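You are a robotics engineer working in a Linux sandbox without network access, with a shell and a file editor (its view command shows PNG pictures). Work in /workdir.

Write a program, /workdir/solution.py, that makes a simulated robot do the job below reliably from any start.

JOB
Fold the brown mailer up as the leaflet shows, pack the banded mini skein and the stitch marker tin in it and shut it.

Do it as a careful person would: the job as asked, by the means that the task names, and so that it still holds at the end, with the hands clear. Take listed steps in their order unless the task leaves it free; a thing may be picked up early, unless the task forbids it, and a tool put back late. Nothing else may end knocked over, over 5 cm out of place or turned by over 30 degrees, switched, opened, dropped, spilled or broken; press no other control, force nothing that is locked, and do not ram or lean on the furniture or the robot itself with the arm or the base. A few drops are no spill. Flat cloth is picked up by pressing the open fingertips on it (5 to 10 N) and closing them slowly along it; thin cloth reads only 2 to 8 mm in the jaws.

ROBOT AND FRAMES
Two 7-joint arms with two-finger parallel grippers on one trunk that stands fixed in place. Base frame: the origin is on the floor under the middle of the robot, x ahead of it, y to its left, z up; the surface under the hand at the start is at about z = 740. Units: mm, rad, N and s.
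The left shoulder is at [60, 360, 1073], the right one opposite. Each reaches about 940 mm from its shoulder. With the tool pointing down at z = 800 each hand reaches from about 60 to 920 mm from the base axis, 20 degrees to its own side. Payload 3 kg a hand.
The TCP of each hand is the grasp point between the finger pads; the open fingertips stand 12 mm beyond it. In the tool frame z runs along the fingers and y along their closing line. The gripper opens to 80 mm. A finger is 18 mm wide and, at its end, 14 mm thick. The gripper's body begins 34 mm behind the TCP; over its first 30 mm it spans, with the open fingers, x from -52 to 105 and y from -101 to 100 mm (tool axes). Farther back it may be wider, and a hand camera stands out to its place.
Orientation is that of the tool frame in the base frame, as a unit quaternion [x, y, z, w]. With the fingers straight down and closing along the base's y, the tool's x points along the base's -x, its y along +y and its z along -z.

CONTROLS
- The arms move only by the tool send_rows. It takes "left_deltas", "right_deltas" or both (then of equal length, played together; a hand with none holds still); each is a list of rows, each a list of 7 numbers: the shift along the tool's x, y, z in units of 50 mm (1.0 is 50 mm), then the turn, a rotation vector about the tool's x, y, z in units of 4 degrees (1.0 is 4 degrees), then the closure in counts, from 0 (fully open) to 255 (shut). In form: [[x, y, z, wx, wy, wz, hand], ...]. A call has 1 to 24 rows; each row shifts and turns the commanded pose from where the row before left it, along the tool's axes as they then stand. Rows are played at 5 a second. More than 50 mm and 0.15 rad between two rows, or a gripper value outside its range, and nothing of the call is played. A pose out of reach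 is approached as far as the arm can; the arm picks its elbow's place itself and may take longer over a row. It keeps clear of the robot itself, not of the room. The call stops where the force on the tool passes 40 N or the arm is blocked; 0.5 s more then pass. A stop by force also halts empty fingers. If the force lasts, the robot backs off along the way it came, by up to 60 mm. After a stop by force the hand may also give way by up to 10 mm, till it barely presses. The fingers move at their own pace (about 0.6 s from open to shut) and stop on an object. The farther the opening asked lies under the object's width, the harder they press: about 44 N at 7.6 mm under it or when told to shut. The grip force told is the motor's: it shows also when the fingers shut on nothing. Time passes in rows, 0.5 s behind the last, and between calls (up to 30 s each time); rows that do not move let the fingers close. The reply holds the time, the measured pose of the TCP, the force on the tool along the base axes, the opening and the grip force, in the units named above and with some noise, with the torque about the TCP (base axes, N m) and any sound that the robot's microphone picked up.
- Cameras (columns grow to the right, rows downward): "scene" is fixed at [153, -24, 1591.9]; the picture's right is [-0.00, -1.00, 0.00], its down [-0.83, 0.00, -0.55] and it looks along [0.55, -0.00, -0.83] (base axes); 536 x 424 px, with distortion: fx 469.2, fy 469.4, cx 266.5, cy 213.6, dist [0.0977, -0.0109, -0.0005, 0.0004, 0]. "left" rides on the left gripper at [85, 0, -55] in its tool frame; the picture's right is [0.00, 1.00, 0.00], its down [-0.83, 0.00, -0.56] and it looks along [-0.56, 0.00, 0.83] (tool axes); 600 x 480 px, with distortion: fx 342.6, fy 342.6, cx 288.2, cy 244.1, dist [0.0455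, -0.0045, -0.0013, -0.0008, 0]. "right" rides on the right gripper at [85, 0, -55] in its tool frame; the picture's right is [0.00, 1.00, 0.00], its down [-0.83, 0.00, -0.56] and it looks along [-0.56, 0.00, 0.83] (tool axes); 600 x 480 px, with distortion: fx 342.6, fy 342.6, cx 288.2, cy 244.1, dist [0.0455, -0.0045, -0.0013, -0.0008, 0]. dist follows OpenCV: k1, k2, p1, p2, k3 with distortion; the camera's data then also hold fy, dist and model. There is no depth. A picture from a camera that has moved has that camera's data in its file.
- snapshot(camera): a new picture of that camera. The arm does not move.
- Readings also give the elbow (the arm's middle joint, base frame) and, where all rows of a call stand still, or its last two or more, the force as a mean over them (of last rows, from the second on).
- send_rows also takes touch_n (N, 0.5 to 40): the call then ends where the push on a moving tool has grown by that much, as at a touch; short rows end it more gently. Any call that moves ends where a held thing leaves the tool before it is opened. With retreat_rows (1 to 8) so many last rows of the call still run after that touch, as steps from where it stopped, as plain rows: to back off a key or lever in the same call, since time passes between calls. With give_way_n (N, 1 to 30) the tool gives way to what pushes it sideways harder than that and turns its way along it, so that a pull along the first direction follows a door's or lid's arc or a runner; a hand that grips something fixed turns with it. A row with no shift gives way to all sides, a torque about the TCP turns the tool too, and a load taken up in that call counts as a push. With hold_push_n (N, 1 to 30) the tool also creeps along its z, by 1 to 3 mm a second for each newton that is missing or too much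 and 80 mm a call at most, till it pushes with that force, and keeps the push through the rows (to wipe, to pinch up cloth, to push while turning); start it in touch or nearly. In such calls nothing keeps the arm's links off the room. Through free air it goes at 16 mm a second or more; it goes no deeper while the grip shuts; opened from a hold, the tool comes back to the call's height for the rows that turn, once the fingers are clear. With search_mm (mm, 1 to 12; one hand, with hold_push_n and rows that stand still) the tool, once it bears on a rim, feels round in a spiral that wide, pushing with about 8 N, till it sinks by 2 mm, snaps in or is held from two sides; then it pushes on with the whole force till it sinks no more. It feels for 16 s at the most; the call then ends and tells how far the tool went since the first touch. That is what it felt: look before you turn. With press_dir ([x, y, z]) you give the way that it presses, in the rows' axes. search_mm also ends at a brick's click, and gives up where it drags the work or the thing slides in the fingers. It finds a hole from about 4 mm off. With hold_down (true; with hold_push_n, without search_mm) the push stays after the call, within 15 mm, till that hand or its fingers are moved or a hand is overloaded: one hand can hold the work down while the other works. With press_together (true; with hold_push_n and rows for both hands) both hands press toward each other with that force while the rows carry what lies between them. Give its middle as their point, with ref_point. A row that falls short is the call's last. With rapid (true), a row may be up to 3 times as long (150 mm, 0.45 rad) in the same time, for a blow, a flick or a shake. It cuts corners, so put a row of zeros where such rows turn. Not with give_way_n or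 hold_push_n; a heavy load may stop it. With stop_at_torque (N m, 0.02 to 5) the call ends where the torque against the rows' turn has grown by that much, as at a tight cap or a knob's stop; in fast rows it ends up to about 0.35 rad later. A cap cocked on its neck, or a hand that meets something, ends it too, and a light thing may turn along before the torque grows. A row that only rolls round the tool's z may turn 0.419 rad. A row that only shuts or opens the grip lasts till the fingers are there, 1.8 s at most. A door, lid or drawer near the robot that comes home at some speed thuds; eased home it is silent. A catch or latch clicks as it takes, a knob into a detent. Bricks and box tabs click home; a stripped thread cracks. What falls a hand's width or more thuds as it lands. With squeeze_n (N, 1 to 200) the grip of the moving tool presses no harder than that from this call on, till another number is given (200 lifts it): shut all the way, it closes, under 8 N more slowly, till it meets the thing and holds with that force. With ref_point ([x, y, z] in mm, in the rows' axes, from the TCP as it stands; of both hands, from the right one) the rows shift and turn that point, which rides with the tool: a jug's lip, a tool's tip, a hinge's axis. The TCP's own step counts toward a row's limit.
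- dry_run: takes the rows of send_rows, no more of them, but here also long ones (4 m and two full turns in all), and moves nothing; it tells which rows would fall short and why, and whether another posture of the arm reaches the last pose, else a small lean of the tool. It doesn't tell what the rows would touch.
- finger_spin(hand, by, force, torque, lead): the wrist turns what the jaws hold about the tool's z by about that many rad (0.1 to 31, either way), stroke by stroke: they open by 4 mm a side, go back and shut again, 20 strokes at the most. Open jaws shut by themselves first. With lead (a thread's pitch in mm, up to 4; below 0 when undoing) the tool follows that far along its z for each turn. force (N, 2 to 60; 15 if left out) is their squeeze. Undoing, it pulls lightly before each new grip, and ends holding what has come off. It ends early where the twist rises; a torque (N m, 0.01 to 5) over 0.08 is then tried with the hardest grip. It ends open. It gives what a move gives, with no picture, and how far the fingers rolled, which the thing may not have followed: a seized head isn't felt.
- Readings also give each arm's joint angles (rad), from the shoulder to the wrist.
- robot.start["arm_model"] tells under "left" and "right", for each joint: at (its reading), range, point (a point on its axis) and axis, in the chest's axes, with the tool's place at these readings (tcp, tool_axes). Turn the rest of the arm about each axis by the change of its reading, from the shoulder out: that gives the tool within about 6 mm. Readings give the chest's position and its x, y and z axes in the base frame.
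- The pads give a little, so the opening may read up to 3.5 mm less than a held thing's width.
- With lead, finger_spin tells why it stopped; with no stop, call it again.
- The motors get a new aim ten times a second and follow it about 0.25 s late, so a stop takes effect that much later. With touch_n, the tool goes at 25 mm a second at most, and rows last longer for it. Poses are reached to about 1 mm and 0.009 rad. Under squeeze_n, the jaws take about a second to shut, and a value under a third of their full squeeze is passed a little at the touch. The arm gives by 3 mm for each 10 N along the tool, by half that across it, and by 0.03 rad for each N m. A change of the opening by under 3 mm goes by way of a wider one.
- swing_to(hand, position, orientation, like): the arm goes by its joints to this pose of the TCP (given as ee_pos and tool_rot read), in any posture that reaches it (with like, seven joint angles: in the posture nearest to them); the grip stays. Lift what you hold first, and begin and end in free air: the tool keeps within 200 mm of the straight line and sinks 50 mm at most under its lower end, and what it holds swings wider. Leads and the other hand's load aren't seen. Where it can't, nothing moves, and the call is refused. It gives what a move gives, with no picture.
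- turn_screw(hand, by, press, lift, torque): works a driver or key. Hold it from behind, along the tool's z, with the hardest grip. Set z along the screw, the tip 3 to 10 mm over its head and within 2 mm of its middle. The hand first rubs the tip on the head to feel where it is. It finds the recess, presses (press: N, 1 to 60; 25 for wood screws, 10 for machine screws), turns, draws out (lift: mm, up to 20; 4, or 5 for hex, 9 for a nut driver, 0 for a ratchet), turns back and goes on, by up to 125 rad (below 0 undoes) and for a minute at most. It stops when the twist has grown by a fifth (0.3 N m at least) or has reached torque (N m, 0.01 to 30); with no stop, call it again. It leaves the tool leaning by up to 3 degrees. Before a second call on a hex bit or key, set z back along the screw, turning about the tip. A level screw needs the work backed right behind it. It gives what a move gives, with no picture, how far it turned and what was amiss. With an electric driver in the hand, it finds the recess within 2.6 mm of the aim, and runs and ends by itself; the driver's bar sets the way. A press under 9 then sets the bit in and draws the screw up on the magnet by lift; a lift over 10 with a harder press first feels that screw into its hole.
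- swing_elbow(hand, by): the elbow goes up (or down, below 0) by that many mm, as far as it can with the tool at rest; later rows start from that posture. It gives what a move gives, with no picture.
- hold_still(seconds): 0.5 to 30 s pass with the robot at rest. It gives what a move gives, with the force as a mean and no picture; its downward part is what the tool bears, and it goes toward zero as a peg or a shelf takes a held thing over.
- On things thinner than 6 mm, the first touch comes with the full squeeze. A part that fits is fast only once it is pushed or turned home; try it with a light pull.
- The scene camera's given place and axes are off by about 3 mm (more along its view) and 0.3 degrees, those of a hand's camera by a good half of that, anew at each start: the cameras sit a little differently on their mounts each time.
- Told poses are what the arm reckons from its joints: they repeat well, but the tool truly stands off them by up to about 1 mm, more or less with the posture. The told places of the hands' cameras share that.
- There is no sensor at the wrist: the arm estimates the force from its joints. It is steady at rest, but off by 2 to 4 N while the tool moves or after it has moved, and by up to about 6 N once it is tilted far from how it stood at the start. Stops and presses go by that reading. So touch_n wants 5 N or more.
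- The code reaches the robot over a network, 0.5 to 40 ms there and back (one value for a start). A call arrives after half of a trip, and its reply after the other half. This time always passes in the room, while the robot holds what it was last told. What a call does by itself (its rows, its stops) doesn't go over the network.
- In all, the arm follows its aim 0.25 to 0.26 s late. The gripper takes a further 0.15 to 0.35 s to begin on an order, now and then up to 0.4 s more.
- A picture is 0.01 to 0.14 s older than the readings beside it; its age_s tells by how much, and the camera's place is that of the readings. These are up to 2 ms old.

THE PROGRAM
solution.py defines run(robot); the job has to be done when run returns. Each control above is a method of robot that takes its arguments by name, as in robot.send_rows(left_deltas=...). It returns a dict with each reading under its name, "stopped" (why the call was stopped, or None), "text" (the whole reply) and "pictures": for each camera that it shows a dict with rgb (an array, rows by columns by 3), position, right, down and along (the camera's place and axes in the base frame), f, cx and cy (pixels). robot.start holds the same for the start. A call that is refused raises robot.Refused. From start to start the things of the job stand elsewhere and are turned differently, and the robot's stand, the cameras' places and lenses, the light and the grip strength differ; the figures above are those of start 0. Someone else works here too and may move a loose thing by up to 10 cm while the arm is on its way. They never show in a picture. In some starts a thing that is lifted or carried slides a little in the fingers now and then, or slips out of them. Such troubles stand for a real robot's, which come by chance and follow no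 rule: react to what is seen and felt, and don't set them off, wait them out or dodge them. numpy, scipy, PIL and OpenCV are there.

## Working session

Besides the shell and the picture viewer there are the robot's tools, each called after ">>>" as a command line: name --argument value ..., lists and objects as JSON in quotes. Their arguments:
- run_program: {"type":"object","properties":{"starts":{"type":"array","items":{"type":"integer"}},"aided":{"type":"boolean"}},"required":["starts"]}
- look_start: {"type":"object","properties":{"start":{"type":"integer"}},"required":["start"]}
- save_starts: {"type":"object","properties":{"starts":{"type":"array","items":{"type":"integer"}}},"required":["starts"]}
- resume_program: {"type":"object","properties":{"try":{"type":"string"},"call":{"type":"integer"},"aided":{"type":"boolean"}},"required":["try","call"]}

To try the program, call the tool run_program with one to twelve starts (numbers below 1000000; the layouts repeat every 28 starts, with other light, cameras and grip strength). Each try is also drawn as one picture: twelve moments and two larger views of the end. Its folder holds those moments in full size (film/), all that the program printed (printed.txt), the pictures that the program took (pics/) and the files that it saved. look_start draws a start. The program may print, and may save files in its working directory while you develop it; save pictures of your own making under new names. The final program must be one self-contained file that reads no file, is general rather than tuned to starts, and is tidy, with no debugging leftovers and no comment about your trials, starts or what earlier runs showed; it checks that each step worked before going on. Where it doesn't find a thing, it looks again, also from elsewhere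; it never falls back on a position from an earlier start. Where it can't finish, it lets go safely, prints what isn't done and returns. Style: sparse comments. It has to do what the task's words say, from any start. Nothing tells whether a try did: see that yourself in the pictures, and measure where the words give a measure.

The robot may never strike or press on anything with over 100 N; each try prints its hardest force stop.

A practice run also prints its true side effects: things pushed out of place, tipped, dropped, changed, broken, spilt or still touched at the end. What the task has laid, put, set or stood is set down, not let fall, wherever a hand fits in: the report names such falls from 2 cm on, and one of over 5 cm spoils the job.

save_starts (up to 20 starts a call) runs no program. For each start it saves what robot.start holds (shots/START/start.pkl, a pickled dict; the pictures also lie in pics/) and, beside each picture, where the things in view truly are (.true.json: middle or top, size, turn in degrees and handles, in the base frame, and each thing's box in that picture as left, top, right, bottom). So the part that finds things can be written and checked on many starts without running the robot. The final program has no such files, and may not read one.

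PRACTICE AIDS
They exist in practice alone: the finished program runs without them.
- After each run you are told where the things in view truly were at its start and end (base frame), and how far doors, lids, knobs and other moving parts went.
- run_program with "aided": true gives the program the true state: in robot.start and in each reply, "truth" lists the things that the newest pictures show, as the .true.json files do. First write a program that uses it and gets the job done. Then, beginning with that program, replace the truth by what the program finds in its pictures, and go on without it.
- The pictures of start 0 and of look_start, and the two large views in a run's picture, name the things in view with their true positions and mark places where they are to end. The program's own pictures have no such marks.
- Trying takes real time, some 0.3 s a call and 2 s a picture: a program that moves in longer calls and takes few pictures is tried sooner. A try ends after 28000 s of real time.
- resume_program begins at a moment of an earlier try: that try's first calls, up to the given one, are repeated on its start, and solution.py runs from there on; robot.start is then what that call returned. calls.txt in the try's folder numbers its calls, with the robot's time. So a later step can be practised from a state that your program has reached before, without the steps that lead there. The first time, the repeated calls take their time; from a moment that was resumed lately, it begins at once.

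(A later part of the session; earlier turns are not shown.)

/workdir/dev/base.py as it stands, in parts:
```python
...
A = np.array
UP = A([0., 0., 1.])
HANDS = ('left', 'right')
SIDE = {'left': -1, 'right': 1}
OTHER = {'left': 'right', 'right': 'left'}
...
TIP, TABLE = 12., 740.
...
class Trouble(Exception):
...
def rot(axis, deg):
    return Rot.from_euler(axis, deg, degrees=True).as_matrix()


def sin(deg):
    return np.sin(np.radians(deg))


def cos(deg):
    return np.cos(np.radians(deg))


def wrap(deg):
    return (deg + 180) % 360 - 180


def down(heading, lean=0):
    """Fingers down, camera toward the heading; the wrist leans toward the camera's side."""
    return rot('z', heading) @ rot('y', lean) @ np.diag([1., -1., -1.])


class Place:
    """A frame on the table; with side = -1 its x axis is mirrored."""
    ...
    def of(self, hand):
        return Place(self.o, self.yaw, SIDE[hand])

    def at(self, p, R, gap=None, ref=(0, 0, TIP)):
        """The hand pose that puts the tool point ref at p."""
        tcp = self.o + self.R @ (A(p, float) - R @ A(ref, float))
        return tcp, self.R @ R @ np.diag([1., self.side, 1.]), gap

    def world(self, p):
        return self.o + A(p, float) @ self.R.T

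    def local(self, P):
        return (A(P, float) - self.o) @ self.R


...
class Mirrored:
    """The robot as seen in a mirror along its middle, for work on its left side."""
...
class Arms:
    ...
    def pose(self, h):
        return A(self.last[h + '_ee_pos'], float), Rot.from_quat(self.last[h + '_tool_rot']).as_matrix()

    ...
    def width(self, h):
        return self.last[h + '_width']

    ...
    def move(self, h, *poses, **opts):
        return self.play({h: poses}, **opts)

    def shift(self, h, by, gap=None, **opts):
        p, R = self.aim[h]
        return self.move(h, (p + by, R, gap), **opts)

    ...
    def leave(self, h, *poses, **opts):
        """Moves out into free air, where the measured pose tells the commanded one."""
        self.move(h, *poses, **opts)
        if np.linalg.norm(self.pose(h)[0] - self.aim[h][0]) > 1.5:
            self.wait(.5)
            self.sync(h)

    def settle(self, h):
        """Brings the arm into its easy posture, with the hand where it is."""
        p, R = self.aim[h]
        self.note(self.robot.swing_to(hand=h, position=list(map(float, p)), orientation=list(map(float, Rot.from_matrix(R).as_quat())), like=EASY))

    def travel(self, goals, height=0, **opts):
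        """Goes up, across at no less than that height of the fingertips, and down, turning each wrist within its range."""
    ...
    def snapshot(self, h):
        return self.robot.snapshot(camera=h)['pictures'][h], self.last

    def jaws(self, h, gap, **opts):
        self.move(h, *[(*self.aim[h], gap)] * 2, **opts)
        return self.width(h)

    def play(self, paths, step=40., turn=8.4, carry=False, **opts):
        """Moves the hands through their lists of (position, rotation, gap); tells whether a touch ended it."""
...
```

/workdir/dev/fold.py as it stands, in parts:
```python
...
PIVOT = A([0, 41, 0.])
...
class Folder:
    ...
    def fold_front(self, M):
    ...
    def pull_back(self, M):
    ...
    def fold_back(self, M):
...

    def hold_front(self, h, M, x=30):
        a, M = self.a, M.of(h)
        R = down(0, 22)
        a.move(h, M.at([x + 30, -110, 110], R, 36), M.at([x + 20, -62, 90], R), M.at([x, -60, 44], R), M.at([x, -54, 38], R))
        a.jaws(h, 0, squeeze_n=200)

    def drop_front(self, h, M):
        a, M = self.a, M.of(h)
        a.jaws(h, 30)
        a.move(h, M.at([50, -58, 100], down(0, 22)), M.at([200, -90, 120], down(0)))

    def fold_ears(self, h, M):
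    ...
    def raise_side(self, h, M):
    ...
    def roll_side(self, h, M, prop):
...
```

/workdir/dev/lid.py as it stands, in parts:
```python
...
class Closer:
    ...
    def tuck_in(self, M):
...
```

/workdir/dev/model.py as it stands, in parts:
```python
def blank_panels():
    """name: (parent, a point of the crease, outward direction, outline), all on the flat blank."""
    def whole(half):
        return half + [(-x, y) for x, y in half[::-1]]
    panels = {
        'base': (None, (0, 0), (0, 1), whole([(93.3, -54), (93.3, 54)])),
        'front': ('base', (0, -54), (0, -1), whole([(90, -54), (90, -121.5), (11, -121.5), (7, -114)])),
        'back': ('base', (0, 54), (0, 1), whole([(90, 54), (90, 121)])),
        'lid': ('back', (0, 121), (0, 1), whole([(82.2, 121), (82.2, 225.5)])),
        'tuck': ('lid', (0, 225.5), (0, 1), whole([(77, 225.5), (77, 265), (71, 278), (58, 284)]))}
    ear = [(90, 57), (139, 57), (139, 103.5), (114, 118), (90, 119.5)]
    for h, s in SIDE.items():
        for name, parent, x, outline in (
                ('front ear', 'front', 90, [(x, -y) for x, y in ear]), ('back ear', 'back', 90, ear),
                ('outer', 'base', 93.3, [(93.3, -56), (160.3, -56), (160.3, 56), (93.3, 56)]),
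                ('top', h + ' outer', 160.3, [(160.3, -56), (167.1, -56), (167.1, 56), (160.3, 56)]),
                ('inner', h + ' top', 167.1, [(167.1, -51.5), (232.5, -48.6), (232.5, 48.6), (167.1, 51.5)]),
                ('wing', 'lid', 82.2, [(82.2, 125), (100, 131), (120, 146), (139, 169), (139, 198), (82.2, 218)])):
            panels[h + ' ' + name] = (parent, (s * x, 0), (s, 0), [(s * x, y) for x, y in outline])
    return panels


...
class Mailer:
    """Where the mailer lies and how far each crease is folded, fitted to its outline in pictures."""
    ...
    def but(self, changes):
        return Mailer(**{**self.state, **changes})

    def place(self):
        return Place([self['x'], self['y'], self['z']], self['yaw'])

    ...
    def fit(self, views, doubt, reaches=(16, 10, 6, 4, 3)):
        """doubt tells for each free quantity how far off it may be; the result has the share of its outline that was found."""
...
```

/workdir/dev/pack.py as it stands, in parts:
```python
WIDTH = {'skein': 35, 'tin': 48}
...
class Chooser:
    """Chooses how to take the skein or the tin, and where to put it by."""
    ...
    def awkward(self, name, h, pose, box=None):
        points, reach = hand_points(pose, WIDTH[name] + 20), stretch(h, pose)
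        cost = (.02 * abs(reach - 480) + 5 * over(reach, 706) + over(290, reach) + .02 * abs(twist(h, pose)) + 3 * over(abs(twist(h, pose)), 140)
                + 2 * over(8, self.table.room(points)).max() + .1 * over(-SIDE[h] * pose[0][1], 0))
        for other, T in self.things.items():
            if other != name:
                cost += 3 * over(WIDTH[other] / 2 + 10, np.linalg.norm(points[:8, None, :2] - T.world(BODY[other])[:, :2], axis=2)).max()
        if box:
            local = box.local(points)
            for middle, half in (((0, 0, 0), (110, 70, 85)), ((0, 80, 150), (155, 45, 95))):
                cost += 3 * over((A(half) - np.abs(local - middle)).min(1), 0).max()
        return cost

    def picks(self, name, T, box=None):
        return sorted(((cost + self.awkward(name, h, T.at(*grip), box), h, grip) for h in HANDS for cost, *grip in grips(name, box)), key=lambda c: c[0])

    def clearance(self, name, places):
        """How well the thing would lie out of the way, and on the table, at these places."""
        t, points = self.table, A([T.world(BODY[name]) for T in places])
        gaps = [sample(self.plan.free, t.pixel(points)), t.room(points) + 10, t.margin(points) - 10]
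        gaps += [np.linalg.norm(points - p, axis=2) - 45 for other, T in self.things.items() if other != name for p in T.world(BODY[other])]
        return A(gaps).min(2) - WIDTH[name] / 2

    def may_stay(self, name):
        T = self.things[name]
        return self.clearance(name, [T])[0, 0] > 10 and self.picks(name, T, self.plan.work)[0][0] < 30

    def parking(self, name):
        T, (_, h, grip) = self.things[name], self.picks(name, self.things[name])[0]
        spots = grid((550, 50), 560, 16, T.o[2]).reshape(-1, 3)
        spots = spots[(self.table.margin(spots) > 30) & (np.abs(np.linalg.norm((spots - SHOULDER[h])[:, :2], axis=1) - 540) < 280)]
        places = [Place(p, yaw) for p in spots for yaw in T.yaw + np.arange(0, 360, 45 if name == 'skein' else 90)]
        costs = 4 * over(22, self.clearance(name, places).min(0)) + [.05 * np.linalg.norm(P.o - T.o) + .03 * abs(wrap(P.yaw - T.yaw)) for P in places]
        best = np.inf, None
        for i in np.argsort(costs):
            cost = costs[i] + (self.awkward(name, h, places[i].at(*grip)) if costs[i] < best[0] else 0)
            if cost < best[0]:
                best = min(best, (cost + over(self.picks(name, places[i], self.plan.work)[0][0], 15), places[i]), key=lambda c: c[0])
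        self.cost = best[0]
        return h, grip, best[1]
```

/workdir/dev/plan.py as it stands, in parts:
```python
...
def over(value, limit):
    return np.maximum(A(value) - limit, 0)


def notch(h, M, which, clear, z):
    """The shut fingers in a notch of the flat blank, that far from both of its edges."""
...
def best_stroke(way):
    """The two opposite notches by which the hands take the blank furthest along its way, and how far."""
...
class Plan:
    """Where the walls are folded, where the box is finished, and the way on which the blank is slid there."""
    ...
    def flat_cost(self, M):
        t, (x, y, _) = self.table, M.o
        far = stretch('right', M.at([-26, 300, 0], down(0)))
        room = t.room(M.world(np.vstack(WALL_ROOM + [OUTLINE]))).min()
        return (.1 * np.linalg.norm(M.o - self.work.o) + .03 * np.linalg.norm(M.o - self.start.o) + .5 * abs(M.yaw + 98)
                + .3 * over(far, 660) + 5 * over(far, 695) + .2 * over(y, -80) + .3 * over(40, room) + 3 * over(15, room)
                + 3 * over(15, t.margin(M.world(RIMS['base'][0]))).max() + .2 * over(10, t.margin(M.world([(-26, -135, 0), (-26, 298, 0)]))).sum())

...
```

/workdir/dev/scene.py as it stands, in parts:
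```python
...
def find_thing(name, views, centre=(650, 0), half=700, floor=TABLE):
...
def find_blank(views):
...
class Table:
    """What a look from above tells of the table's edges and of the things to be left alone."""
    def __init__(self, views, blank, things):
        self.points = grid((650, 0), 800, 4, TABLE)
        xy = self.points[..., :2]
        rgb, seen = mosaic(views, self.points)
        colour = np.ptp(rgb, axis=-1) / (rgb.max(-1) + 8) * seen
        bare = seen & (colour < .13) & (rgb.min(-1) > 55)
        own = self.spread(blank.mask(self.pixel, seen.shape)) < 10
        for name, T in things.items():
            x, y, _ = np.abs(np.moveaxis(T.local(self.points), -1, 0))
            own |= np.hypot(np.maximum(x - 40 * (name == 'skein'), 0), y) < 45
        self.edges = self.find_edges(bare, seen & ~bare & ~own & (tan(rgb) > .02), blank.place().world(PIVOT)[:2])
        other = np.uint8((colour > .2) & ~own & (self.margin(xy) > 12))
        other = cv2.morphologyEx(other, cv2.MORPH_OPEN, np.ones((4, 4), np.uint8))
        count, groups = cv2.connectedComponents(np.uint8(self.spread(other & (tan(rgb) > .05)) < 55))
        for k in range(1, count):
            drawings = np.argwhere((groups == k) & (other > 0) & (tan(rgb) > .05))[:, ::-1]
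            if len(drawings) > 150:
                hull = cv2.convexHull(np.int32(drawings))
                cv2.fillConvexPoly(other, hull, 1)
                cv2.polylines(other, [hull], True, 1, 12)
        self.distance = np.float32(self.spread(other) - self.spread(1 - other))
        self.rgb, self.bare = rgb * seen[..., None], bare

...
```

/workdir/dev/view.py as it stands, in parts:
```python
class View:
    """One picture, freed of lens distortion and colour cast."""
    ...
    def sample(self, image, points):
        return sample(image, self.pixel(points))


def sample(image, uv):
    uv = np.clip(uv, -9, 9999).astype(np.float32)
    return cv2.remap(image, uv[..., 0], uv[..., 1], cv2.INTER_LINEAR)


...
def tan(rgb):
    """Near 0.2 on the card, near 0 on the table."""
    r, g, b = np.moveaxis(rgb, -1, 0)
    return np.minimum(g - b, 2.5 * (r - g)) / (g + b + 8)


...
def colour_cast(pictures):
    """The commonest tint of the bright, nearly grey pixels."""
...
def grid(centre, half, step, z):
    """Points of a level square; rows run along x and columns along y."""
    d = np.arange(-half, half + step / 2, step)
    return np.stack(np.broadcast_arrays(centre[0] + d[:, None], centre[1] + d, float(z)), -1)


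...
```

View /tmp/m.png

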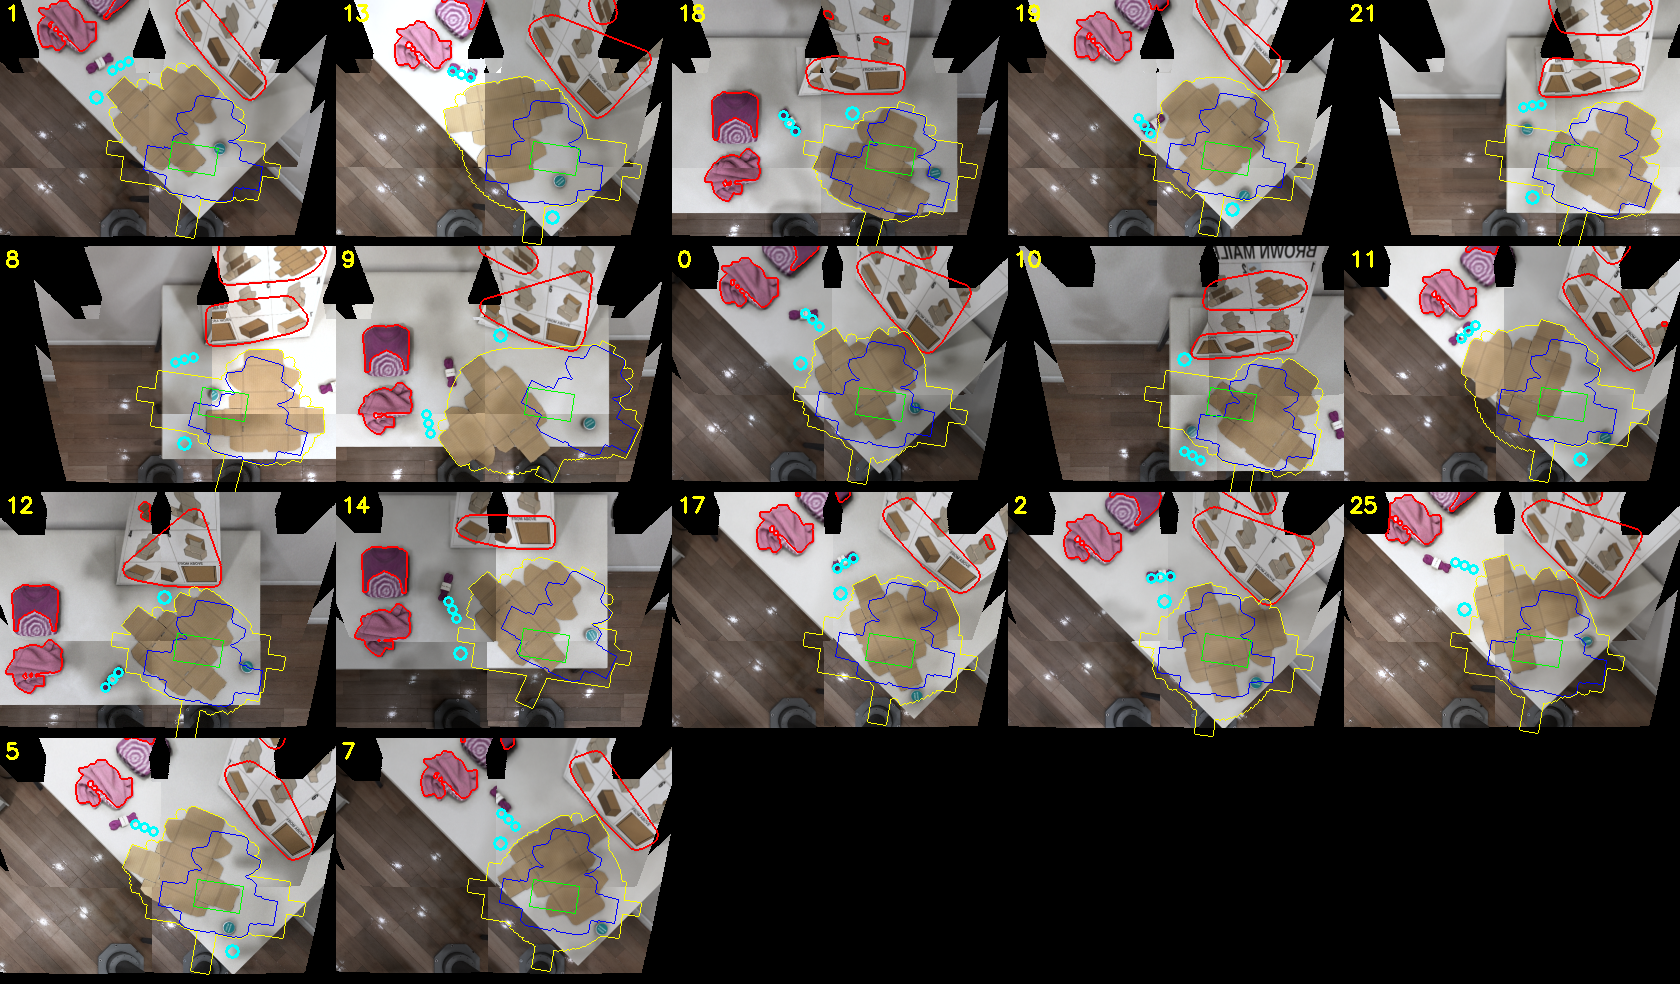

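```bash
cd /workdir && python3 - <<'EOF'
s=open('dev/pack.py').read()
s=s.replace("over(-SIDE[h] * pose[0][1], 0)","over(SIDE[h] * pose[0][1], 0)")
s=s.replace("costs = 4 * over(22, self.clearance(name, places).min(0)) + [","gaps = self.clearance(name, places)\n        costs = 4 * over(20, gaps.min(0)) + .2 * over(50, gaps).sum(0) + [")
open('dev/pack.py','w').write(s)
s=open('dev/scene.py').read()
s=s.replace("np.uint8((colour > .2) & ~own &","np.uint8(((colour > .2) | (tan(rgb) > .05)) & seen & ~own &").replace("< 55))","< 70))")
open('dev/scene.py','w').write(s)
s=open('dev/plan.py').read()
s=s.replace("return (.1 * np.linalg.norm(M.o - self.work.o) + .03 *","return (.15 * np.linalg.norm(M.o - self.work.o) + .05 *")
open('dev/plan.py','w').write(s)
EOF
python3 dev/t_plan.py
cat > dev/job.py <<'EOF'

class Job:
    def __init__(self, robot):
        self.a, self.white, self.card = Arms(robot), {}, dict.fromkeys(HANDS, .14)
        self.mailer, self.things = None, {}

    @property
    def M(self):
        return self.mailer.place()

    def views(self, *hands):
        return [View(*self.a.snapshot(h), self.white[h], self.card[h]) for h in hands or HANDS]

    def overview(self):
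        """Yields ever more pictures of the table from high above."""
        a, shots = self.a, []
        for stops in ([(690, 330, -170, -10), (420, 400, -170, -16)], [(560, 560, 80, -25), (560, 60, -420, -25)]):
            for x, *ys, lean in stops:
                a.travel({h: Place([x, y, TABLE], 0).at([0, 0, 380], down(180, lean), 80) for h, y in zip(HANDS, ys)}, 280)
                shots += [(h, a.snapshot(h)) for h in HANDS]
            self.white = self.white or {h: colour_cast([s[0]['rgb'] for k, s in shots if k == h]) for h in HANDS}
            yield [(h, View(*s, self.white[h], self.card[h])) for h, s in shots]

    def survey(self):
        for named in self.overview():
            views = [v for _, v in named]
            self.mailer, self.things = find_blank(views), {name: find_thing(name, views) for name in WIDTH}
            if self.mailer and all(self.things.values()):
                break
        else:
            raise Trouble('the flat mailer, the skein or the tin is not in sight')
        middle = self.M.world(grid(PIVOT, 70, 7, 3))
        for h in HANDS:
            seen = np.concatenate([v.sample(v.tan, middle)[v.sample(v.clear, middle) > .99] for k, v in named if k == h])
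            self.card[h] *= np.median(seen) / .14 if len(seen) > 20 else 1
        self.plan = Plan(Table(views, self.mailer, self.things), self.M)
        if self.plan.work.side < 0:
            self.a = Arms(Mirrored(self.a.robot, self.a.last))
            self.white, self.card = ({OTHER[h]: v for h, v in d.items()} for d in (self.white, self.card))
            self.survey()

    def stand_by(self, *hands):
        self.a.travel({h: Place([430, -430 * SIDE[h], TABLE], 0).at([0, 0, 290], down(-150 * SIDE[h])) for h in hands}, 280)
        for h in hands:
            self.a.settle(h)

    def take(self, name, h, grip, height):
        a, T, (tips, R) = self.a, self.things[name], grip
        self.stand_by(OTHER[h])
        a.travel({h: T.at(tips + [0, 0, 55], R, 80)}, height)
        seen = find_thing(name, self.views(h), T.o, 150)
        if not seen:
            raise Trouble('the %s is gone' % name)
        self.things[name] = seen = Place(seen.o, T.yaw + (name == 'skein') * wrap(2 * (seen.yaw - T.yaw)) / 2)
        if np.linalg.norm(seen.o - T.o) > 15 or abs(seen.yaw - T.yaw) > 15:
            raise Trouble('the %s was moved' % name)
        a.move(h, seen.at(tips + [0, 0, 30], R, WIDTH[name] + 20))
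        if a.move(h, seen.at(tips, R), step=3, touch_n=9):
            a.leave(h, seen.at(tips + [0, 0, 30], R))
            raise Trouble('the fingers met something beside the %s' % name)
        a.jaws(h, 0, squeeze_n=20)
        a.shift(h, UP * 15, step=8, carry=True)
        self.check_grip(name, h)

    def check_grip(self, name, h):
        if not WIDTH[name] * (.4 if name == 'skein' else .88) < self.a.width(h) < WIDTH[name] + 8:
            raise Trouble('the %s is not in the fingers' % name)

    def put_by(self, name):
        h, (tips, R), spot = Chooser(self.plan, self.things).parking(name)
        self.take(name, h, (tips, R), 130)
        a = self.a
        a.travel({h: spot.at(tips + [0, 0, 30], R)}, 42, step=25, carry=True)
        a.move(h, spot.at(tips + [0, 0, .5], R), step=3, touch_n=9, carry=True)
        a.jaws(h, WIDTH[name] + 20, squeeze_n=200)
        a.leave(h, spot.at(tips + [0, 0, 60], R))
        self.things[name] = spot

    def bring(self):
        """Clears the way, cages the flat blank between both hands and slides it to where they reach all round it."""
        self.survey()
        for name in WIDTH:
            if not Chooser(self.plan, self.things).may_stay(name):
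                self.put_by(name)
        a, way = self.a, self.plan.way
        while len(way) > 1:
            n, pair = best_stroke(way)
            if n < 2:
                raise Trouble('the blank is out of reach')

            def cage(*stops, **opts):
                return a.play({h: [notch(h, W, pair[h], clear, z) for W, clear, z in stops] for h in HANDS}, **opts)
            self.stand_by(*HANDS)
            a.travel({h: notch(h, way[0], pair[h], 8, 40) for h in HANDS}, 130)
            seen = self.mailer.fit(self.views(), dict(x=5, y=5, yaw=2))
            print('cage', seen.share, seen.place().o - true_place(a.last).o, seen['yaw'] - true_place(a.last).yaw)
            if seen.share < .6 or np.linalg.norm(seen.place().o - way[0].o) > 15:
                raise Trouble('the blank is not where it was')
            M, way = seen.place(), way[1:]
            cage((M, 8, 32), (M, 8, 8), step=10)
            cage((M, 8, .8), step=1.5)
            cage((M, .5, .8), step=3)
            cage(*[(W, .5, .8) for W in way[:n - 1]], step=18)
            way = way[n - 2:]
            cage((way[0], 8, 3), (way[0], 8, 60))
            self.mailer = Mailer(x=way[0].o[0], y=way[0].o[1], z=TABLE, yaw=way[0].yaw)
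        self.look({})

    def look(self, expected):
        a, M = self.a, self.M
        side = np.interp(M.o[0], [380, 500], [25, -20])
        a.travel({h: M.of(h).at([200 * cos(side), 200 * sin(side), 270], down(side, 15), 80) for h in HANDS})
        for h in HANDS:
            a.settle(h)
        self.mailer = self.recognise(self.views(), expected)

    def start_walls(self):
        Folder(self.a).start_walls(self.M)
        self.look({'front': 20, 'tuck': 20})

    def walls(self):
        f = Folder(self.a)
        f.fold_front(self.M)
        f.pull_back(self.M)
        f.fold_back(self.M)
        self.look({'front': 89, 'back': 83, 'lid': -16, 'tuck': 15, **{h + ' ' + e: -13 for h in HANDS for e in ('front ear', 'back ear')}})

    def ears(self, h):
        f, M = Folder(self.a), self.plan.work
        f.hold_front(OTHER[h], self.M, M)
        self.mailer = self.mailer.but(dict(x=M.o[0], y=M.o[1], yaw=M.yaw))
        f.fold_ears(h, M)
        f.drop_front(OTHER[h], M)
        self.look({h + ' front ear': 93, h + ' back ear': 82, 'back': 72})

    def start_sides(self):
        Folder(self.a).start_sides(self.M)
        self.look({h + ' inner': 17 for h in HANDS})

    def side(self, h):
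        f, M = Folder(self.a), self.plan.work
        f.hold_front(OTHER[h], self.M, M, 45)
        self.mailer = self.mailer.but(dict(x=M.o[0], y=M.o[1], yaw=M.yaw))
        f.raise_side(h, M)
        f.roll_side(h, M, h == 'right')
        self.look({h + ' outer': 90, h + ' top': 90, h + ' inner': 90, h + ' front ear': 90, h + ' back ear': 90, 'back': 90})

    def pack(self, name):
        a, M = self.a, self.M
        _, h, (tips, R) = Chooser(self.plan, self.things).picks(name, self.things[name], M)[0]
        self.take(name, h, (tips, R), 270)
        if name == 'skein':
            ahead = R[0, 0] * tips[0] < 0
            N, R = M.of(h if ahead else OTHER[h]), rot('x', 31) @ rot('y', 2) @ down(-34 if ahead else 146)
            tips = A([-50, 8, 61])
        else:
            N, R, tips = M.of(h), down(270), A([self.room * SIDE[h] * 32, 21, 28])
        self.room = N.side
        a.travel({h: N.at(tips + [-230 * N.side * -SIDE[h], -50, 90], R)}, 150, step=25, carry=True)
        a.move(h, N.at(tips + [0, -20, 70], R), N.at(tips + [0, 0, 25], R), step=20, carry=True)
        self.check_grip(name, h)
        a.move(h, N.at(tips, R), step=3, touch_n=9, carry=True)
        a.jaws(h, WIDTH[name] + 6, squeeze_n=200)
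        a.leave(h, N.at(tips + [0, 0, 25], R), N.at(tips + [0, -40, 110], R), N.at([SIDE[h] * N.side * 150, -110, 250], R))
        del self.things[name]
        self.look({})

    def crease(self):
        Closer(self.a).crease(self.M, self.mailer['lid'] + self.mailer['back'] - 90, self.mailer['tuck'])
        self.look({'tuck': 56, 'right wing': 92})

    def lower(self):
        Closer(self.a).lower(self.M, self.mailer['lid'] + self.mailer['back'] - 90)
        self.look({'lid': 32, 'left wing': 92, 'back': 87})

    def shut(self):
        Closer(self.a).tuck_in(self.M)
        self.look({'lid': 92, 'tuck': 90})

    def steps(self):
        return [self.bring, self.start_walls, self.walls, lambda: self.ears('right'), lambda: self.ears('left'), self.start_sides,
                lambda: self.side('right'), lambda: self.side('left'), lambda: self.pack('skein'), lambda: self.pack('tin'), self.crease, self.lower, self.shut]
EOF
python3 - <<'EOF'
s=open('/workdir/dev/fold.py').read()
s=s.replace("""    def hold_front(self, h, M, x=30):
        a, M = self.a, M.of(h)
""","""    def hold_front(self, h, M, goal, x=30):
        \"\"\"Grips the front wall and draws the mailer by it to the goal.\"\"\"
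        a, M = self.a, M.of(h)
""").replace("""M.at([x, -54, 38], R))
        a.jaws(h, 0, squeeze_n=200)
""","""M.at([x, -54, 38], R))
        a.jaws(h, 0, squeeze_n=200)
        a.move(h, goal.of(h).at([x, -54, 38], R), step=12)
""")
open('/workdir/dev/fold.py','w').write(s)
EOF
cat > dev/dbg.py <<'EOF'

import builtins, traceback, pickle
np.set_printoptions(precision=1, suppress=True, linewidth=200)
SHORT = {'front wall': 'F', 'back wall': 'B', 'lid': 'lid', 'tuck flap': 'tuck', 'left front ear': 'lfe', 'left back ear': 'lbe', 'right front ear': 'rfe', 'right back ear': 'rbe', 'left outer wall': 'lo', 'left wall top': 'lt', 'left inner wall': 'li', 'right outer wall': 'ro', 'right wall top': 'rt', 'right inner wall': 'ri', 'left lid wing': 'lw', 'right lid wing': 'rw'}
TRUE = {}
FLIP = [1]

def print(*a, f='log.txt', **k):
    with open(f, 'a') as fh:
        builtins.print(*a, file=fh, **k)

def angles(T, old={}):
    s = ''
    for k, v in SHORT.items():
        t = T.get('brown mailer ' + k)
        if t and abs(t['now'] - old.get(v, 0)) > 1.5:
            old[v] = t['now']; s += '%s=%.0f ' % (v, t['now'])
    for k, v in (('brown mailer', 'M'), ('banded mini skein', 'S'), ('stitch marker tin', 'T')):
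        m = T.get(k)
        if m and np.abs(A([*m['centre'], m['yaw'], m['tilt']]) - old.get(v, 0)).max() > 1.5:
            old[v] = [*m['centre'], m['yaw'], m['tilt']]; s += '|%s %d %d %d y%d t%d' % (v, *old[v])
    return s

def true_place(r=None, k='brown mailer'):
    m = TRUE[k]
    return Place([m['centre'][0], m['centre'][1] * FLIP[0], 740], m['yaw'] if FLIP[0] > 0 else wrap(180 - m['yaw']))

def true_state():
    M = true_place()
    s = dict(x=M.o[0], y=M.o[1], z=740., yaw=M.yaw)
    for k in SHORT:
        if 'brown mailer ' + k in TRUE:
            n = k.replace(' wall', '').replace(' flap', '').replace('lid wing', 'wing')
            if FLIP[0] < 0 and n.split()[0] in HANDS: n = OTHER[n.split()[0]] + n[n.index(' '):]
            s[n] = TRUE['brown mailer ' + k]['now']
    return s

class Spy:
    def __init__(self, robot, n=0):
        self._r = robot; self.start = robot.start; self.Refused = robot.Refused; self.n = n; self.M = None
        TRUE.update({t['name']: t for t in robot.start.get('truth', [])})
    def __getattr__(self, name):
        def call(**k):
            r = getattr(self._r, name)(**k)
            if name == 'dry_run': return r
            self.n += 1
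            T = {t['name']: t for t in r.get('truth', [])}; TRUE.update(T)
            st = [f for f in traceback.extract_stack()[:-1] if f.name not in ('play', 'move', 'shift', 'jaws', 'wait', 'leave', 'travel', '<lambda>', 'both', 'pinch')][-1]
            M = Place([*TRUE['brown mailer']['centre'][:2], 740], TRUE['brown mailer']['yaw']) if 'brown mailer' in TRUE else self.M() if self.M else Place([0, 0, 740], 0)
            s = ''
            for h in HANDS:
                if h + '_deltas' in k:
                    p = A(r[h + '_ee_pos']) + Rot.from_quat(r[h + '_tool_rot']).as_matrix()[:, 2] * TIP
                    F = A(r[h + '_wrist_force']) @ M.R
                    s += ' %s(%.0f %.0f %.1f)%sw%.1f' % (h[0], *M.local(p), 'F(%.0f %.0f %.0f)' % tuple(F) if np.linalg.norm(F) > 6 else '', r[h + '_width'])
            odd = [l[:130] for l in r['text'].split('\n') if not l.startswith(('left_', 'right_', 'chest', 'time', 'left joints', 'right joints', 'stops so')) and name not in ('snapshot', 'swing_to')]
            odd = ['touch' if 'as much as' in l else l for l in odd]
            s += ' ' + angles(T) + ' ' + ' '.join(odd)
            if s.strip(): print('%d %.0fs %s%s' % (self.n, r.get('time', 0), st.name if name != 'snapshot' else 'pic', s))
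            with open('trace.pkl', 'ab') as fh:
                pickle.dump((self.n, name, {a: b for a, b in r.items() if a != 'pictures'}), fh)
            return r
        return call
EOF
cat > dev/e4.py <<'EOF'

SHOTS = []
_snap = Arms.snapshot
def _snapshot(self, h):
    s = _snap(self, h); SHOTS.append((h, s)); return s
Arms.snapshot = _snapshot

def dump(job, kind, **k):
    with open('looks.pkl', 'ab') as fh:
        pickle.dump(dict(kind=kind, shots=list(SHOTS), white=job.white, card=job.card, before=job.mailer and job.mailer.state, true=true_state() if TRUE else None,
                         things={n: TRUE.get(n) for n in ('banded mini skein', 'stitch marker tin')}, flip=FLIP[0], **k), fh)
    del SHOTS[:]

class Aided(Job):
    def views(self, *hands):
        FLIP[0] = -1 if isinstance(self.a.robot, Mirrored) else 1
        if SHOTS: dump(self, 'other')
        return Job.views(self, *hands)
    def recognise(self, views, expected):
        dump(self, 'look', expected=expected)
        return self.mailer.but(expected).but(true_state())

def run(robot):
    robot = Spy(robot)
    job = Aided(robot)
    try:
        for i, step in enumerate(job.steps()):
            print('STEP', i, 'after call', robot.n)
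            step()
    except Trouble as e:
        print('TROUBLE', e)
    except Exception:
        print(traceback.format_exc())
    dump(job, 'other')
EOF
cat > dev/mk.sh <<'EOF'
cd /workdir/dev; cat base.py dbg.py view.py model.py fold.py lid.py scene.py plan.py pack.py job.py "$@" > ../solution.py; python3 -m py_compile ../solution.py
EOF
sh dev/mk.sh e4.py; python3 -m pyflakes solution.py 2>/dev/null | head
```

```text
 1 flat [460. -90.] -100 work [500. -50.] strokes 22 | tin right pick 0 park 11 0.7 0.1
13 flat [ 440. -110.] -95 work [ 500. -150.] strokes 28 18 | tin right pick 3 park 17 0.7 0.2
18 flat [ 410. -150.] -100 work [ 500. -150.] strokes 9 | tin right pick 3 park 15 0.7 0.2
19 flat [ 470. -150.] -100 work [ 500. -150.] strokes 18 | skein left pick 1 park 9 | tin left pick 23 park 37 0.6 0.4
21M flat [ 400. -230.] -110 work [ 500. -190.] strokes 10 | tin right pick 2 park 7 0.6 0.2
 8M flat [ 400. -250.] -110 work [ 500. -170.] strokes 11 | tin right pick 0 park 11 0.6 0.2
 9 flat [420. -90.] -80 work [ 500. -130.] strokes 17 16 | tin right pick 3 park 13 0.8 0.2
 0 flat [460. -90.] -100 work [ 500. -110.] strokes 19 | skein left pick 13 park 5 | tin right pick 2 park 10 0.8 0.5
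10M flat [ 350. -230.] -115 work [ 500. -170.] strokes 10 | tin right pick 1 park 14 0.8 0.2
11 flat [ 470. -130.] -100 work [ 500. -150.] strokes 28 | tin left pick 35 park 43 0.9 0.1
12 flat [420. -90.] -100 work [500. -70.] strokes 14 | tin right pick 3 park 20 0.6 0.2
14 flat [ 530. -170.] -115 work [ 520. -110.] strokes 16 | tin right pick 1 park 61 0.7 0.2
17 flat [ 480. -170.] -100 work [ 500. -150.] strokes 15 | tin left pick 27 park 30 0.4 0.1
 2 flat [ 450. -110.] -95 work [ 500. -150.] strokes 21 | tin left pick 29 park 28 0.7 0.1
25 flat [450. -70.] -100 work [500. -50.] strokes 25 | tin right pick 1 park 9 0.5 0.1
 5 flat [ 480. -150.] -100 work [ 500. -150.] strokes 15 | tin right pick 5 park 20 0.7 0.2
 7 flat [ 480. -170.] -100 work [ 500. -150.] strokes 22 12 | skein left pick 20 park 7 | tin left pick 37 park 32 0.7 0.3
```

```bash
cd /workdir && sed -i 's/over(290, reach)/over(270, reach)/' dev/pack.py && sh dev/mk.sh e4.py
```

```text
(no output)
```

>>> run_program --starts '[0,7,10,14]' --aided true

```text
start 0: the program ran to its end; ended at 15 s after 10 calls; force stops 0; side effects: none; picture: runs/056_start0/film.png
truly, at the start (base frame, mm): brown mailer middle [579.0, -9.0, 741.0], turned -148.0 degrees; banded mini skein middle [851.0, 205.0, 752.0], turned 93.0 degrees; brown mailer inside top [581.0, -12.0, 743.0], turned -148.0 degrees; stitch marker tin middle [481.0, -245.0, 749.0], turned -168.0 degrees; brown mailer left front ear middle [629.0, 125.0, 741.0], turned to -0.0 degrees (shut 90.0, open 0.0); brown mailer right lid wing middle [581.0, -212.0, 741.0], turned to 0.0 degrees (shut 90.0, open 0.0); brown mailer left inner wall middle [748.0, 98.0, 741.0], turned to 0.0 degrees (shut 90.0, open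 0.0); brown mailer left wall top middle [718.0, 79.0, 741.0], turned to 0.0 degrees (shut 90.0, open 0.0); brown mailer tuck flap middle [715.0, -225.0, 741.0], turned to -0.0 degrees (shut 90.0, open 0.0); brown mailer lid middle [671.0, -155.0, 741.0], turned to -0.0 degrees (shut 90.0, open 0.0); brown mailer left outer wall middle [686.0, 59.0, 741.0], turned to -0.0 degrees (shut 90.0, open 0.0); brown mailer right back ear middle [528.0, -142.0, 741.0], turned to 0.0 degrees (shut 90.0, open 0.0); brown mailer front wall middle [532.0, 65.0, 741.0], turned to 0.0 degrees (shut 90.0, open 0.0); brown mailer back wall middle [626.0, -83.0, 741.0], turned to -0.0 degrees (shut 90.0, open 0.0); mailer leaflet middle [915.0, -227.0, 873.0], turned -135.0 degrees; brown mailer left lid wing middle [762.0, -98.0, 741.0], turned to 0.0 degrees (shut 90.0, open 0.0)
truly, at the end (base frame, mm): brown mailer middle [579.0, -9.0, 741.0], turned -148.0 degrees; banded mini skein middle [886.0, 171.0, 752.0], turned 93.0 degrees; brown mailer inside top [581.0, -12.0, 743.0], turned -148.0 degrees; stitch marker tin middle [481.0, -245.0, 749.0], turned -168.0 degrees; brown mailer left inner wall middle [748.0, 98.0, 741.0], turned to 0.0 degrees (shut 90.0, open 0.0); pink toddler t-shirt middle [957.0, 418.0, 762.0], its own corners (two of the hem, then the upper outer ends) [[1029.0, 411.0, 756.0], [1004.0, 391.0, 741.0], [975.0, 441.0, 741.0], [921.0, 308.0, 741.0]], the middle of its top edge [921.0, 432.0, 744.0], 23% lying open; brown mailer left wall top middle [718.0, 79.0, 741.0], turned to 0.0 degrees (shut 90.0, open 0.0); brown mailer left outer wall middle [686.0, 59.0, 741.0], turned to -0.0 degrees (shut 90.0, open 0.0); brown mailer left front ear middle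 [629.0, 125.0, 741.0], turned to -0.0 degrees (shut 90.0, open 0.0); folded toddler t-shirt middle [1108.0, 252.0, 770.0], turned -134.0 degrees; folded toddler t-shirt middle [1116.0, 251.0, 750.0], turned -136.0 degrees; brown mailer left back ear middle [721.0, -21.0, 741.0], turned to 0.0 degrees (shut 90.0, open 0.0); brown mailer left lid wing middle [762.0, -98.0, 741.0], turned to 0.0 degrees (shut 90.0, open 0.0); brown mailer front wall middle [532.0, 65.0, 741.0], turned to 0.0 degrees (shut 90.0, open 0.0); brown mailer back wall middle [626.0, -83.0, 741.0], turned to -0.0 degrees (shut 90.0, open 0.0); brown mailer right lid wing middle [581.0, -212.0, 741.0], turned to 0.0 degrees (shut 90.0, open 0.0)
truly, parts that move: brown mailer left front ear turns from 90 (shut) to 0 (open) degrees: -0 at the start, -0 to -0 on the way, -0 at the end; brown mailer right lid wing turns from 90 (shut) to 0 (open) degrees: 0 at the start, 0 to 0 on the way, 0 at the end; brown mailer left inner wall turns from 90 (shut) to 0 (open) degrees: 0 at the start, 0 to 0 on the way, 0 at the end; brown mailer left wall top turns from 90 (shut) to 0 (open) degrees: 0 at the start, 0 to 0 on the way, 0 at the end; brown mailer tuck flap turns from 90 (shut) to 0 (open) degrees: -0 at the start, -0 to -0 on the way, -0 at the end; brown mailer lid turns from 90 (shut) to 0 (open) degrees: -0 at the start, -0 to -0 on the way, -0 at the end; brown mailer left outer wall turns from 90 (shut) to 0 (open) degrees: -0 at the start, -0 to -0 on the way, -0 at the end; brown mailer right back ear turns from 90 (shut) to 0 (open) degrees: 0 at the start, 0 to 0 on the way, 0 at the end

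start 7: the program ran to its end; ended at 23 s after 13 calls; force stops 0; side effects: mini skein is still touched; picture: runs/056_start7/film.png
truly, at the start (base frame, mm): brown mailer middle [659.0, -144.0, 741.0], turned 122.0 degrees; banded mini skein middle [882.0, 65.0, 752.0], turned -137.0 degrees; brown mailer inside top [656.0, -147.0, 743.0], turned 122.0 degrees; stitch marker tin middle [368.0, -337.0, 749.0], turned 52.0 degrees; brown mailer left lid wing middle [570.0, -327.0, 741.0], turned to 0.0 degrees (shut 90.0, open 0.0); brown mailer tuck flap middle [443.0, -281.0, 741.0], turned to -0.0 degrees (shut 90.0, open 0.0); brown mailer lid middle [513.0, -237.0, 741.0], turned to -0.0 degrees (shut 90.0, open 0.0); brown mailer right inner wall middle [552.0, 25.0, 741.0], turned to 0.0 degrees (shut 90.0, open 0.0); brown mailer left back ear middle [647.0, -287.0, 741.0], turned to 0.0 degrees (shut 90.0, open 0.0); brown mailer right wall top middle [571.0, -6.0, 741.0], turned to 0.0 degrees (shut 90.0, open 0.0); brown mailer back wall middle [585.0, -191.0, 741.0], turned to -0.0 degrees (shut 90.0, open 0.0); brown mailer right outer wall middle [591.0, -37.0, 741.0], turned to -0.0 degrees (shut 90.0, open 0.0); brown mailer right lid wing middle [455.0, -147.0, 741.0], turned to 0.0 degrees (shut 90.0, open 0.0); brown mailer right front ear middle [671.0, -2.0, 741.0], turned to -0.0 degrees (shut 90.0, open 0.0); brown mailer right back ear middle [525.0, -94.0, 741.0], turned to 0.0 degrees (shut 90.0, open 0.0); brown mailer left outer wall middle [727.0, -252.0, 741.0], turned to -0.0 degrees (shut 90.0, open 0.0)
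truly, at the end (base frame, mm): brown mailer middle [659.0, -144.0, 741.0], turned 122.0 degrees; banded mini skein middle [897.0, 43.0, 754.0]; brown mailer inside top [656.0, -147.0, 743.0], turned 122.0 degrees; stitch marker tin middle [368.0, -337.0, 749.0], turned 52.0 degrees; brown mailer front wall middle [733.0, -98.0, 741.0], turned to 0.0 degrees (shut 90.0, open 0.0); brown mailer right front ear middle [671.0, -2.0, 741.0], turned to -0.0 degrees (shut 90.0, open 0.0); brown mailer left front ear middle [793.0, -194.0, 741.0], turned to -0.0 degrees (shut 90.0, open 0.0); pink toddler t-shirt middle [957.0, 277.0, 762.0], its own corners (two of the hem, then the upper outer ends) [[1029.0, 270.0, 756.0], [1004.0, 249.0, 741.0], [975.0, 300.0, 741.0], [921.0, 166.0, 741.0]], the middle of its top edge [921.0, 290.0, 744.0], 23% lying open; folded toddler t-shirt middle [1108.0, 110.0, 770.0], turned -134.0 degrees; brown mailer right outer wall middle [591.0, -37.0, 741.0], turned to -0.0 degrees (shut 90.0, open 0.0); folded toddler t-shirt middle [1116.0, 109.0, 750.0], turned -136.0 degrees; brown mailer right wall top middle [571.0, -6.0, 741.0], turned to 0.0 degrees (shut 90.0, open 0.0); brown mailer right inner wall middle [552.0, 25.0, 741.0], turned to 0.0 degrees (shut 90.0, open 0.0); brown mailer left outer wall middle [727.0, -252.0, 741.0], turned to -0.0 degrees (shut 90.0, open 0.0); brown mailer tuck flap middle [443.0, -281.0, 741.0], turned to -0.0 degrees (shut 90.0, open 0.0); brown mailer left wall top middle [747.0, -283.0, 741.0], turned to 0.0 degrees (shut 90.0, open 0.0)
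truly, parts that move: brown mailer left lid wing turns from 90 (shut) to 0 (open) degrees: 0 at the start, 0 to 0 on the way, 0 at the end; brown mailer tuck flap turns from 90 (shut) to 0 (open) degrees: -0 at the start, -0 to -0 on the way, -0 at the end; brown mailer lid turns from 90 (shut) to 0 (open) degrees: -0 at the start, -0 to -0 on the way, -0 at the end; brown mailer right inner wall turns from 90 (shut) to 0 (open) degrees: 0 at the start, 0 to 0 on the way, 0 at the end; brown mailer left back ear turns from 90 (shut) to 0 (open) degrees: 0 at the start, 0 to 0 on the way, 0 at the end; brown mailer right wall top turns from 90 (shut) to 0 (open) degrees: 0 at the start, 0 to 0 on the way, 0 at the end; brown mailer back wall turns from 90 (shut) to 0 (open) degrees: -0 at the start, -0 to -0 on the way, -0 at the end; brown mailer right outer wall turns from 90 (shut) to 0 (open) degrees: -0 at the start, -0 to -0 on the way, -0 at the end

start 10: the program ran to its end; ended at 58 s after 37 calls; force stops 0; side effects: none; picture: runs/056_start10/film.png
truly, at the start (base frame, mm): brown mailer middle [411.0, 291.0, 741.0], turned -53.0 degrees; banded mini skein middle [412.0, 589.0, 752.0], turned -20.0 degrees; brown mailer inside top [414.0, 294.0, 743.0], turned -53.0 degrees; stitch marker tin middle [389.0, 12.0, 749.0], turned 51.0 degrees; brown mailer left back ear middle [411.0, 434.0, 741.0], turned to 0.0 degrees (shut 90.0, open 0.0); brown mailer left inner wall middle [290.0, 451.0, 741.0], turned to 0.0 degrees (shut 90.0, open 0.0); brown mailer left lid wing middle [485.0, 481.0, 741.0], turned to 0.0 degrees (shut 90.0, open 0.0); brown mailer left wall top middle [312.0, 422.0, 741.0], turned to 0.0 degrees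 (shut 90.0, open 0.0); brown mailer left outer wall middle [334.0, 393.0, 741.0], turned to -0.0 degrees (shut 90.0, open 0.0); brown mailer back wall middle [481.0, 344.0, 741.0], turned to -0.0 degrees (shut 90.0, open 0.0); brown mailer lid middle [549.0, 396.0, 741.0], turned to -0.0 degrees (shut 90.0, open 0.0); brown mailer left front ear middle [273.0, 330.0, 741.0], turned to -0.0 degrees (shut 90.0, open 0.0); brown mailer right inner wall middle [531.0, 132.0, 741.0], turned to 0.0 degrees (shut 90.0, open 0.0); mailer leaflet middle [792.0, 218.0, 873.0], turned -91.0 degrees; brown mailer right wall top middle [509.0, 160.0, 741.0], turned to 0.0 degrees (shut 90.0, open 0.0); brown mailer tuck flap middle [615.0, 445.0, 741.0], turned to -0.0 degrees (shut 90.0, open 0.0)
truly, at the end (base frame, mm): brown mailer middle [411.0, 291.0, 741.0], turned -53.0 degrees; banded mini skein middle [412.0, 589.0, 752.0], turned -20.0 degrees; brown mailer inside top [414.0, 294.0, 743.0], turned -53.0 degrees; stitch marker tin middle [247.0, -2.0, 749.0], turned 51.0 degrees; brown mailer right front ear middle [411.0, 149.0, 741.0], turned to -0.0 degrees (shut 90.0, open 0.0); brown mailer left lid wing middle [485.0, 481.0, 741.0], turned to 0.0 degrees (shut 90.0, open 0.0); brown mailer right wall top middle [509.0, 160.0, 741.0], turned to 0.0 degrees (shut 90.0, open 0.0); brown mailer right outer wall middle [487.0, 190.0, 741.0], turned to -0.0 degrees (shut 90.0, open 0.0); brown mailer right inner wall middle [531.0, 132.0, 741.0], turned to 0.0 degrees (shut 90.0, open 0.0); brown mailer tuck flap middle [615.0, 445.0, 741.0], turned to -0.0 degrees (shut 90.0, open 0.0); brown mailer lid middle [549.0, 396.0, 741.0], turned to -0.0 degrees (shut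 90.0, open 0.0); brown mailer left back ear middle [411.0, 434.0, 741.0], turned to 0.0 degrees (shut 90.0, open 0.0); brown mailer front wall middle [341.0, 239.0, 741.0], turned to 0.0 degrees (shut 90.0, open 0.0); brown mailer right back ear middle [548.0, 252.0, 741.0], turned to 0.0 degrees (shut 90.0, open 0.0); brown mailer back wall middle [481.0, 344.0, 741.0], turned to -0.0 degrees (shut 90.0, open 0.0); brown mailer right lid wing middle [613.0, 310.0, 741.0], turned to 0.0 degrees (shut 90.0, open 0.0)
truly, parts that move: brown mailer left back ear turns from 90 (shut) to 0 (open) degrees: 0 at the start, 0 to 0 on the way, 0 at the end; brown mailer left inner wall turns from 90 (shut) to 0 (open) degrees: 0 at the start, 0 to 0 on the way, 0 at the end; brown mailer left lid wing turns from 90 (shut) to 0 (open) degrees: 0 at the start, 0 to 0 on the way, 0 at the end; brown mailer left wall top turns from 90 (shut) to 0 (open) degrees: 0 at the start, 0 to 0 on the way, 0 at the end; brown mailer left outer wall turns from 90 (shut) to 0 (open) degrees: -0 at the start, -0 to -0 on the way, -0 at the end; brown mailer back wall turns from 90 (shut) to 0 (open) degrees: -0 at the start, -0 to -0 on the way, -0 at the end; brown mailer lid turns from 90 (shut) to 0 (open) degrees: -0 at the start, -0 to -0 on the way, -0 at the end; brown mailer left front ear turns from 90 (shut) to 0 (open) degrees: -0 at the start, -0 to -0 on the way, -0 at the end

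start 14: the program ran to its end; ended at 45 s after 27 calls; force stops 0; side effects: none; picture: runs/056_start14/film.png
truly, at the start (base frame, mm): brown mailer middle [610.0, -8.0, 741.0], turned -137.0 degrees; banded mini skein middle [751.0, 282.0, 752.0], turned -16.0 degrees; brown mailer inside top [613.0, -11.0, 743.0], turned -137.0 degrees; stitch marker tin middle [561.0, -301.0, 749.0], turned -149.0 degrees; brown mailer right back ear middle [585.0, -149.0, 741.0], turned to 0.0 degrees (shut 90.0, open 0.0); brown mailer right inner wall middle [464.0, -145.0, 741.0], turned to 0.0 degrees (shut 90.0, open 0.0); brown mailer right wall top middle [490.0, -120.0, 741.0], turned to -0.0 degrees (shut 90.0, open 0.0); brown mailer right outer wall middle [517.0, -95.0, 741.0], turned to -0.0 degrees (shut 90.0, open 0.0); brown mailer right lid wing middle [650.0, -208.0, 741.0], turned to 0.0 degrees (shut 90.0, open 0.0); brown mailer left front ear middle [635.0, 132.0, 741.0], turned to -0.0 degrees (shut 90.0, open 0.0); brown mailer front wall middle [551.0, 55.0, 741.0], turned to 0.0 degrees (shut 90.0, open 0.0); brown mailer right front ear middle [468.0, -23.0, 741.0], turned to -0.0 degrees (shut 90.0, open 0.0); brown mailer back wall middle [670.0, -73.0, 741.0], turned to -0.0 degrees (shut 90.0, open 0.0); brown mailer left outer wall middle [703.0, 78.0, 741.0], turned to -0.0 degrees (shut 90.0, open 0.0); brown mailer left wall top middle [730.0, 103.0, 741.0], turned to 0.0 degrees (shut 90.0, open 0.0); brown mailer lid middle [728.0, -135.0, 741.0], turned to -0.0 degrees (shut 90.0, open 0.0)
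truly, at the end (base frame, mm): brown mailer middle [610.0, -8.0, 741.0], turned -137.0 degrees; banded mini skein middle [751.0, 282.0, 752.0], turned -16.0 degrees; stitch marker tin middle [486.0, 225.0, 749.0], turned -148.0 degrees; brown mailer right back ear middle [585.0, -149.0, 741.0], turned to 0.0 degrees (shut 90.0, open 0.0); brown mailer left front ear middle [635.0, 132.0, 741.0], turned to -0.0 degrees (shut 90.0, open 0.0); brown mailer right wall top middle [490.0, -120.0, 741.0], turned to -0.0 degrees (shut 90.0, open 0.0); brown mailer left wall top middle [730.0, 103.0, 741.0], turned to 0.0 degrees (shut 90.0, open 0.0); brown mailer right outer wall middle [517.0, -95.0, 741.0], turned to -0.0 degrees (shut 90.0, open 0.0); brown mailer right inner wall middle [464.0, -145.0, 741.0], turned to 0.0 degrees (shut 90.0, open 0.0); brown mailer left outer wall middle [703.0, 78.0, 741.0], turned to -0.0 degrees (shut 90.0, open 0.0); brown mailer left inner wall middle [757.0, 128.0, 741.0], turned to 0.0 degrees (shut 90.0, open 0.0); brown mailer right lid wing middle [650.0, -208.0, 741.0], turned to 0.0 degrees (shut 90.0, open 0.0); brown mailer back wall middle [670.0, -73.0, 741.0], turned to -0.0 degrees (shut 90.0, open 0.0); brown mailer front wall middle [551.0, 55.0, 741.0], turned to 0.0 degrees (shut 90.0, open 0.0); brown mailer right front ear middle [468.0, -23.0, 741.0], turned to -0.0 degrees (shut 90.0, open 0.0); brown mailer left back ear middle [752.0, 6.0, 741.0], turned to 0.0 degrees (shut 90.0, open 0.0)
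truly, parts that move: brown mailer right back ear turns from 90 (shut) to 0 (open) degrees: 0 at the start, 0 to 0 on the way, 0 at the end; brown mailer right inner wall turns from 90 (shut) to 0 (open) degrees: 0 at the start, 0 to 0 on the way, 0 at the end; brown mailer right wall top turns from 90 (shut) to 0 (open) degrees: -0 at the start, -0 to -0 on the way, -0 at the end; brown mailer right outer wall turns from 90 (shut) to 0 (open) degrees: -0 at the start, -0 to -0 on the way, -0 at the end; brown mailer right lid wing turns from 90 (shut) to 0 (open) degrees: 0 at the start, 0 to 0 on the way, 0 at the end; brown mailer left front ear turns from 90 (shut) to 0 (open) degrees: -0 at the start, -0 to -0 on the way, -0 at the end; brown mailer front wall turns from 90 (shut) to 0 (open) degrees: 0 at the start, 0 to 0 on the way, 0 at the end; brown mailer right front ear turns from 90 (shut) to 0 (open) degrees: -0 at the start, -0 to -0 on the way, -0 at the end
```

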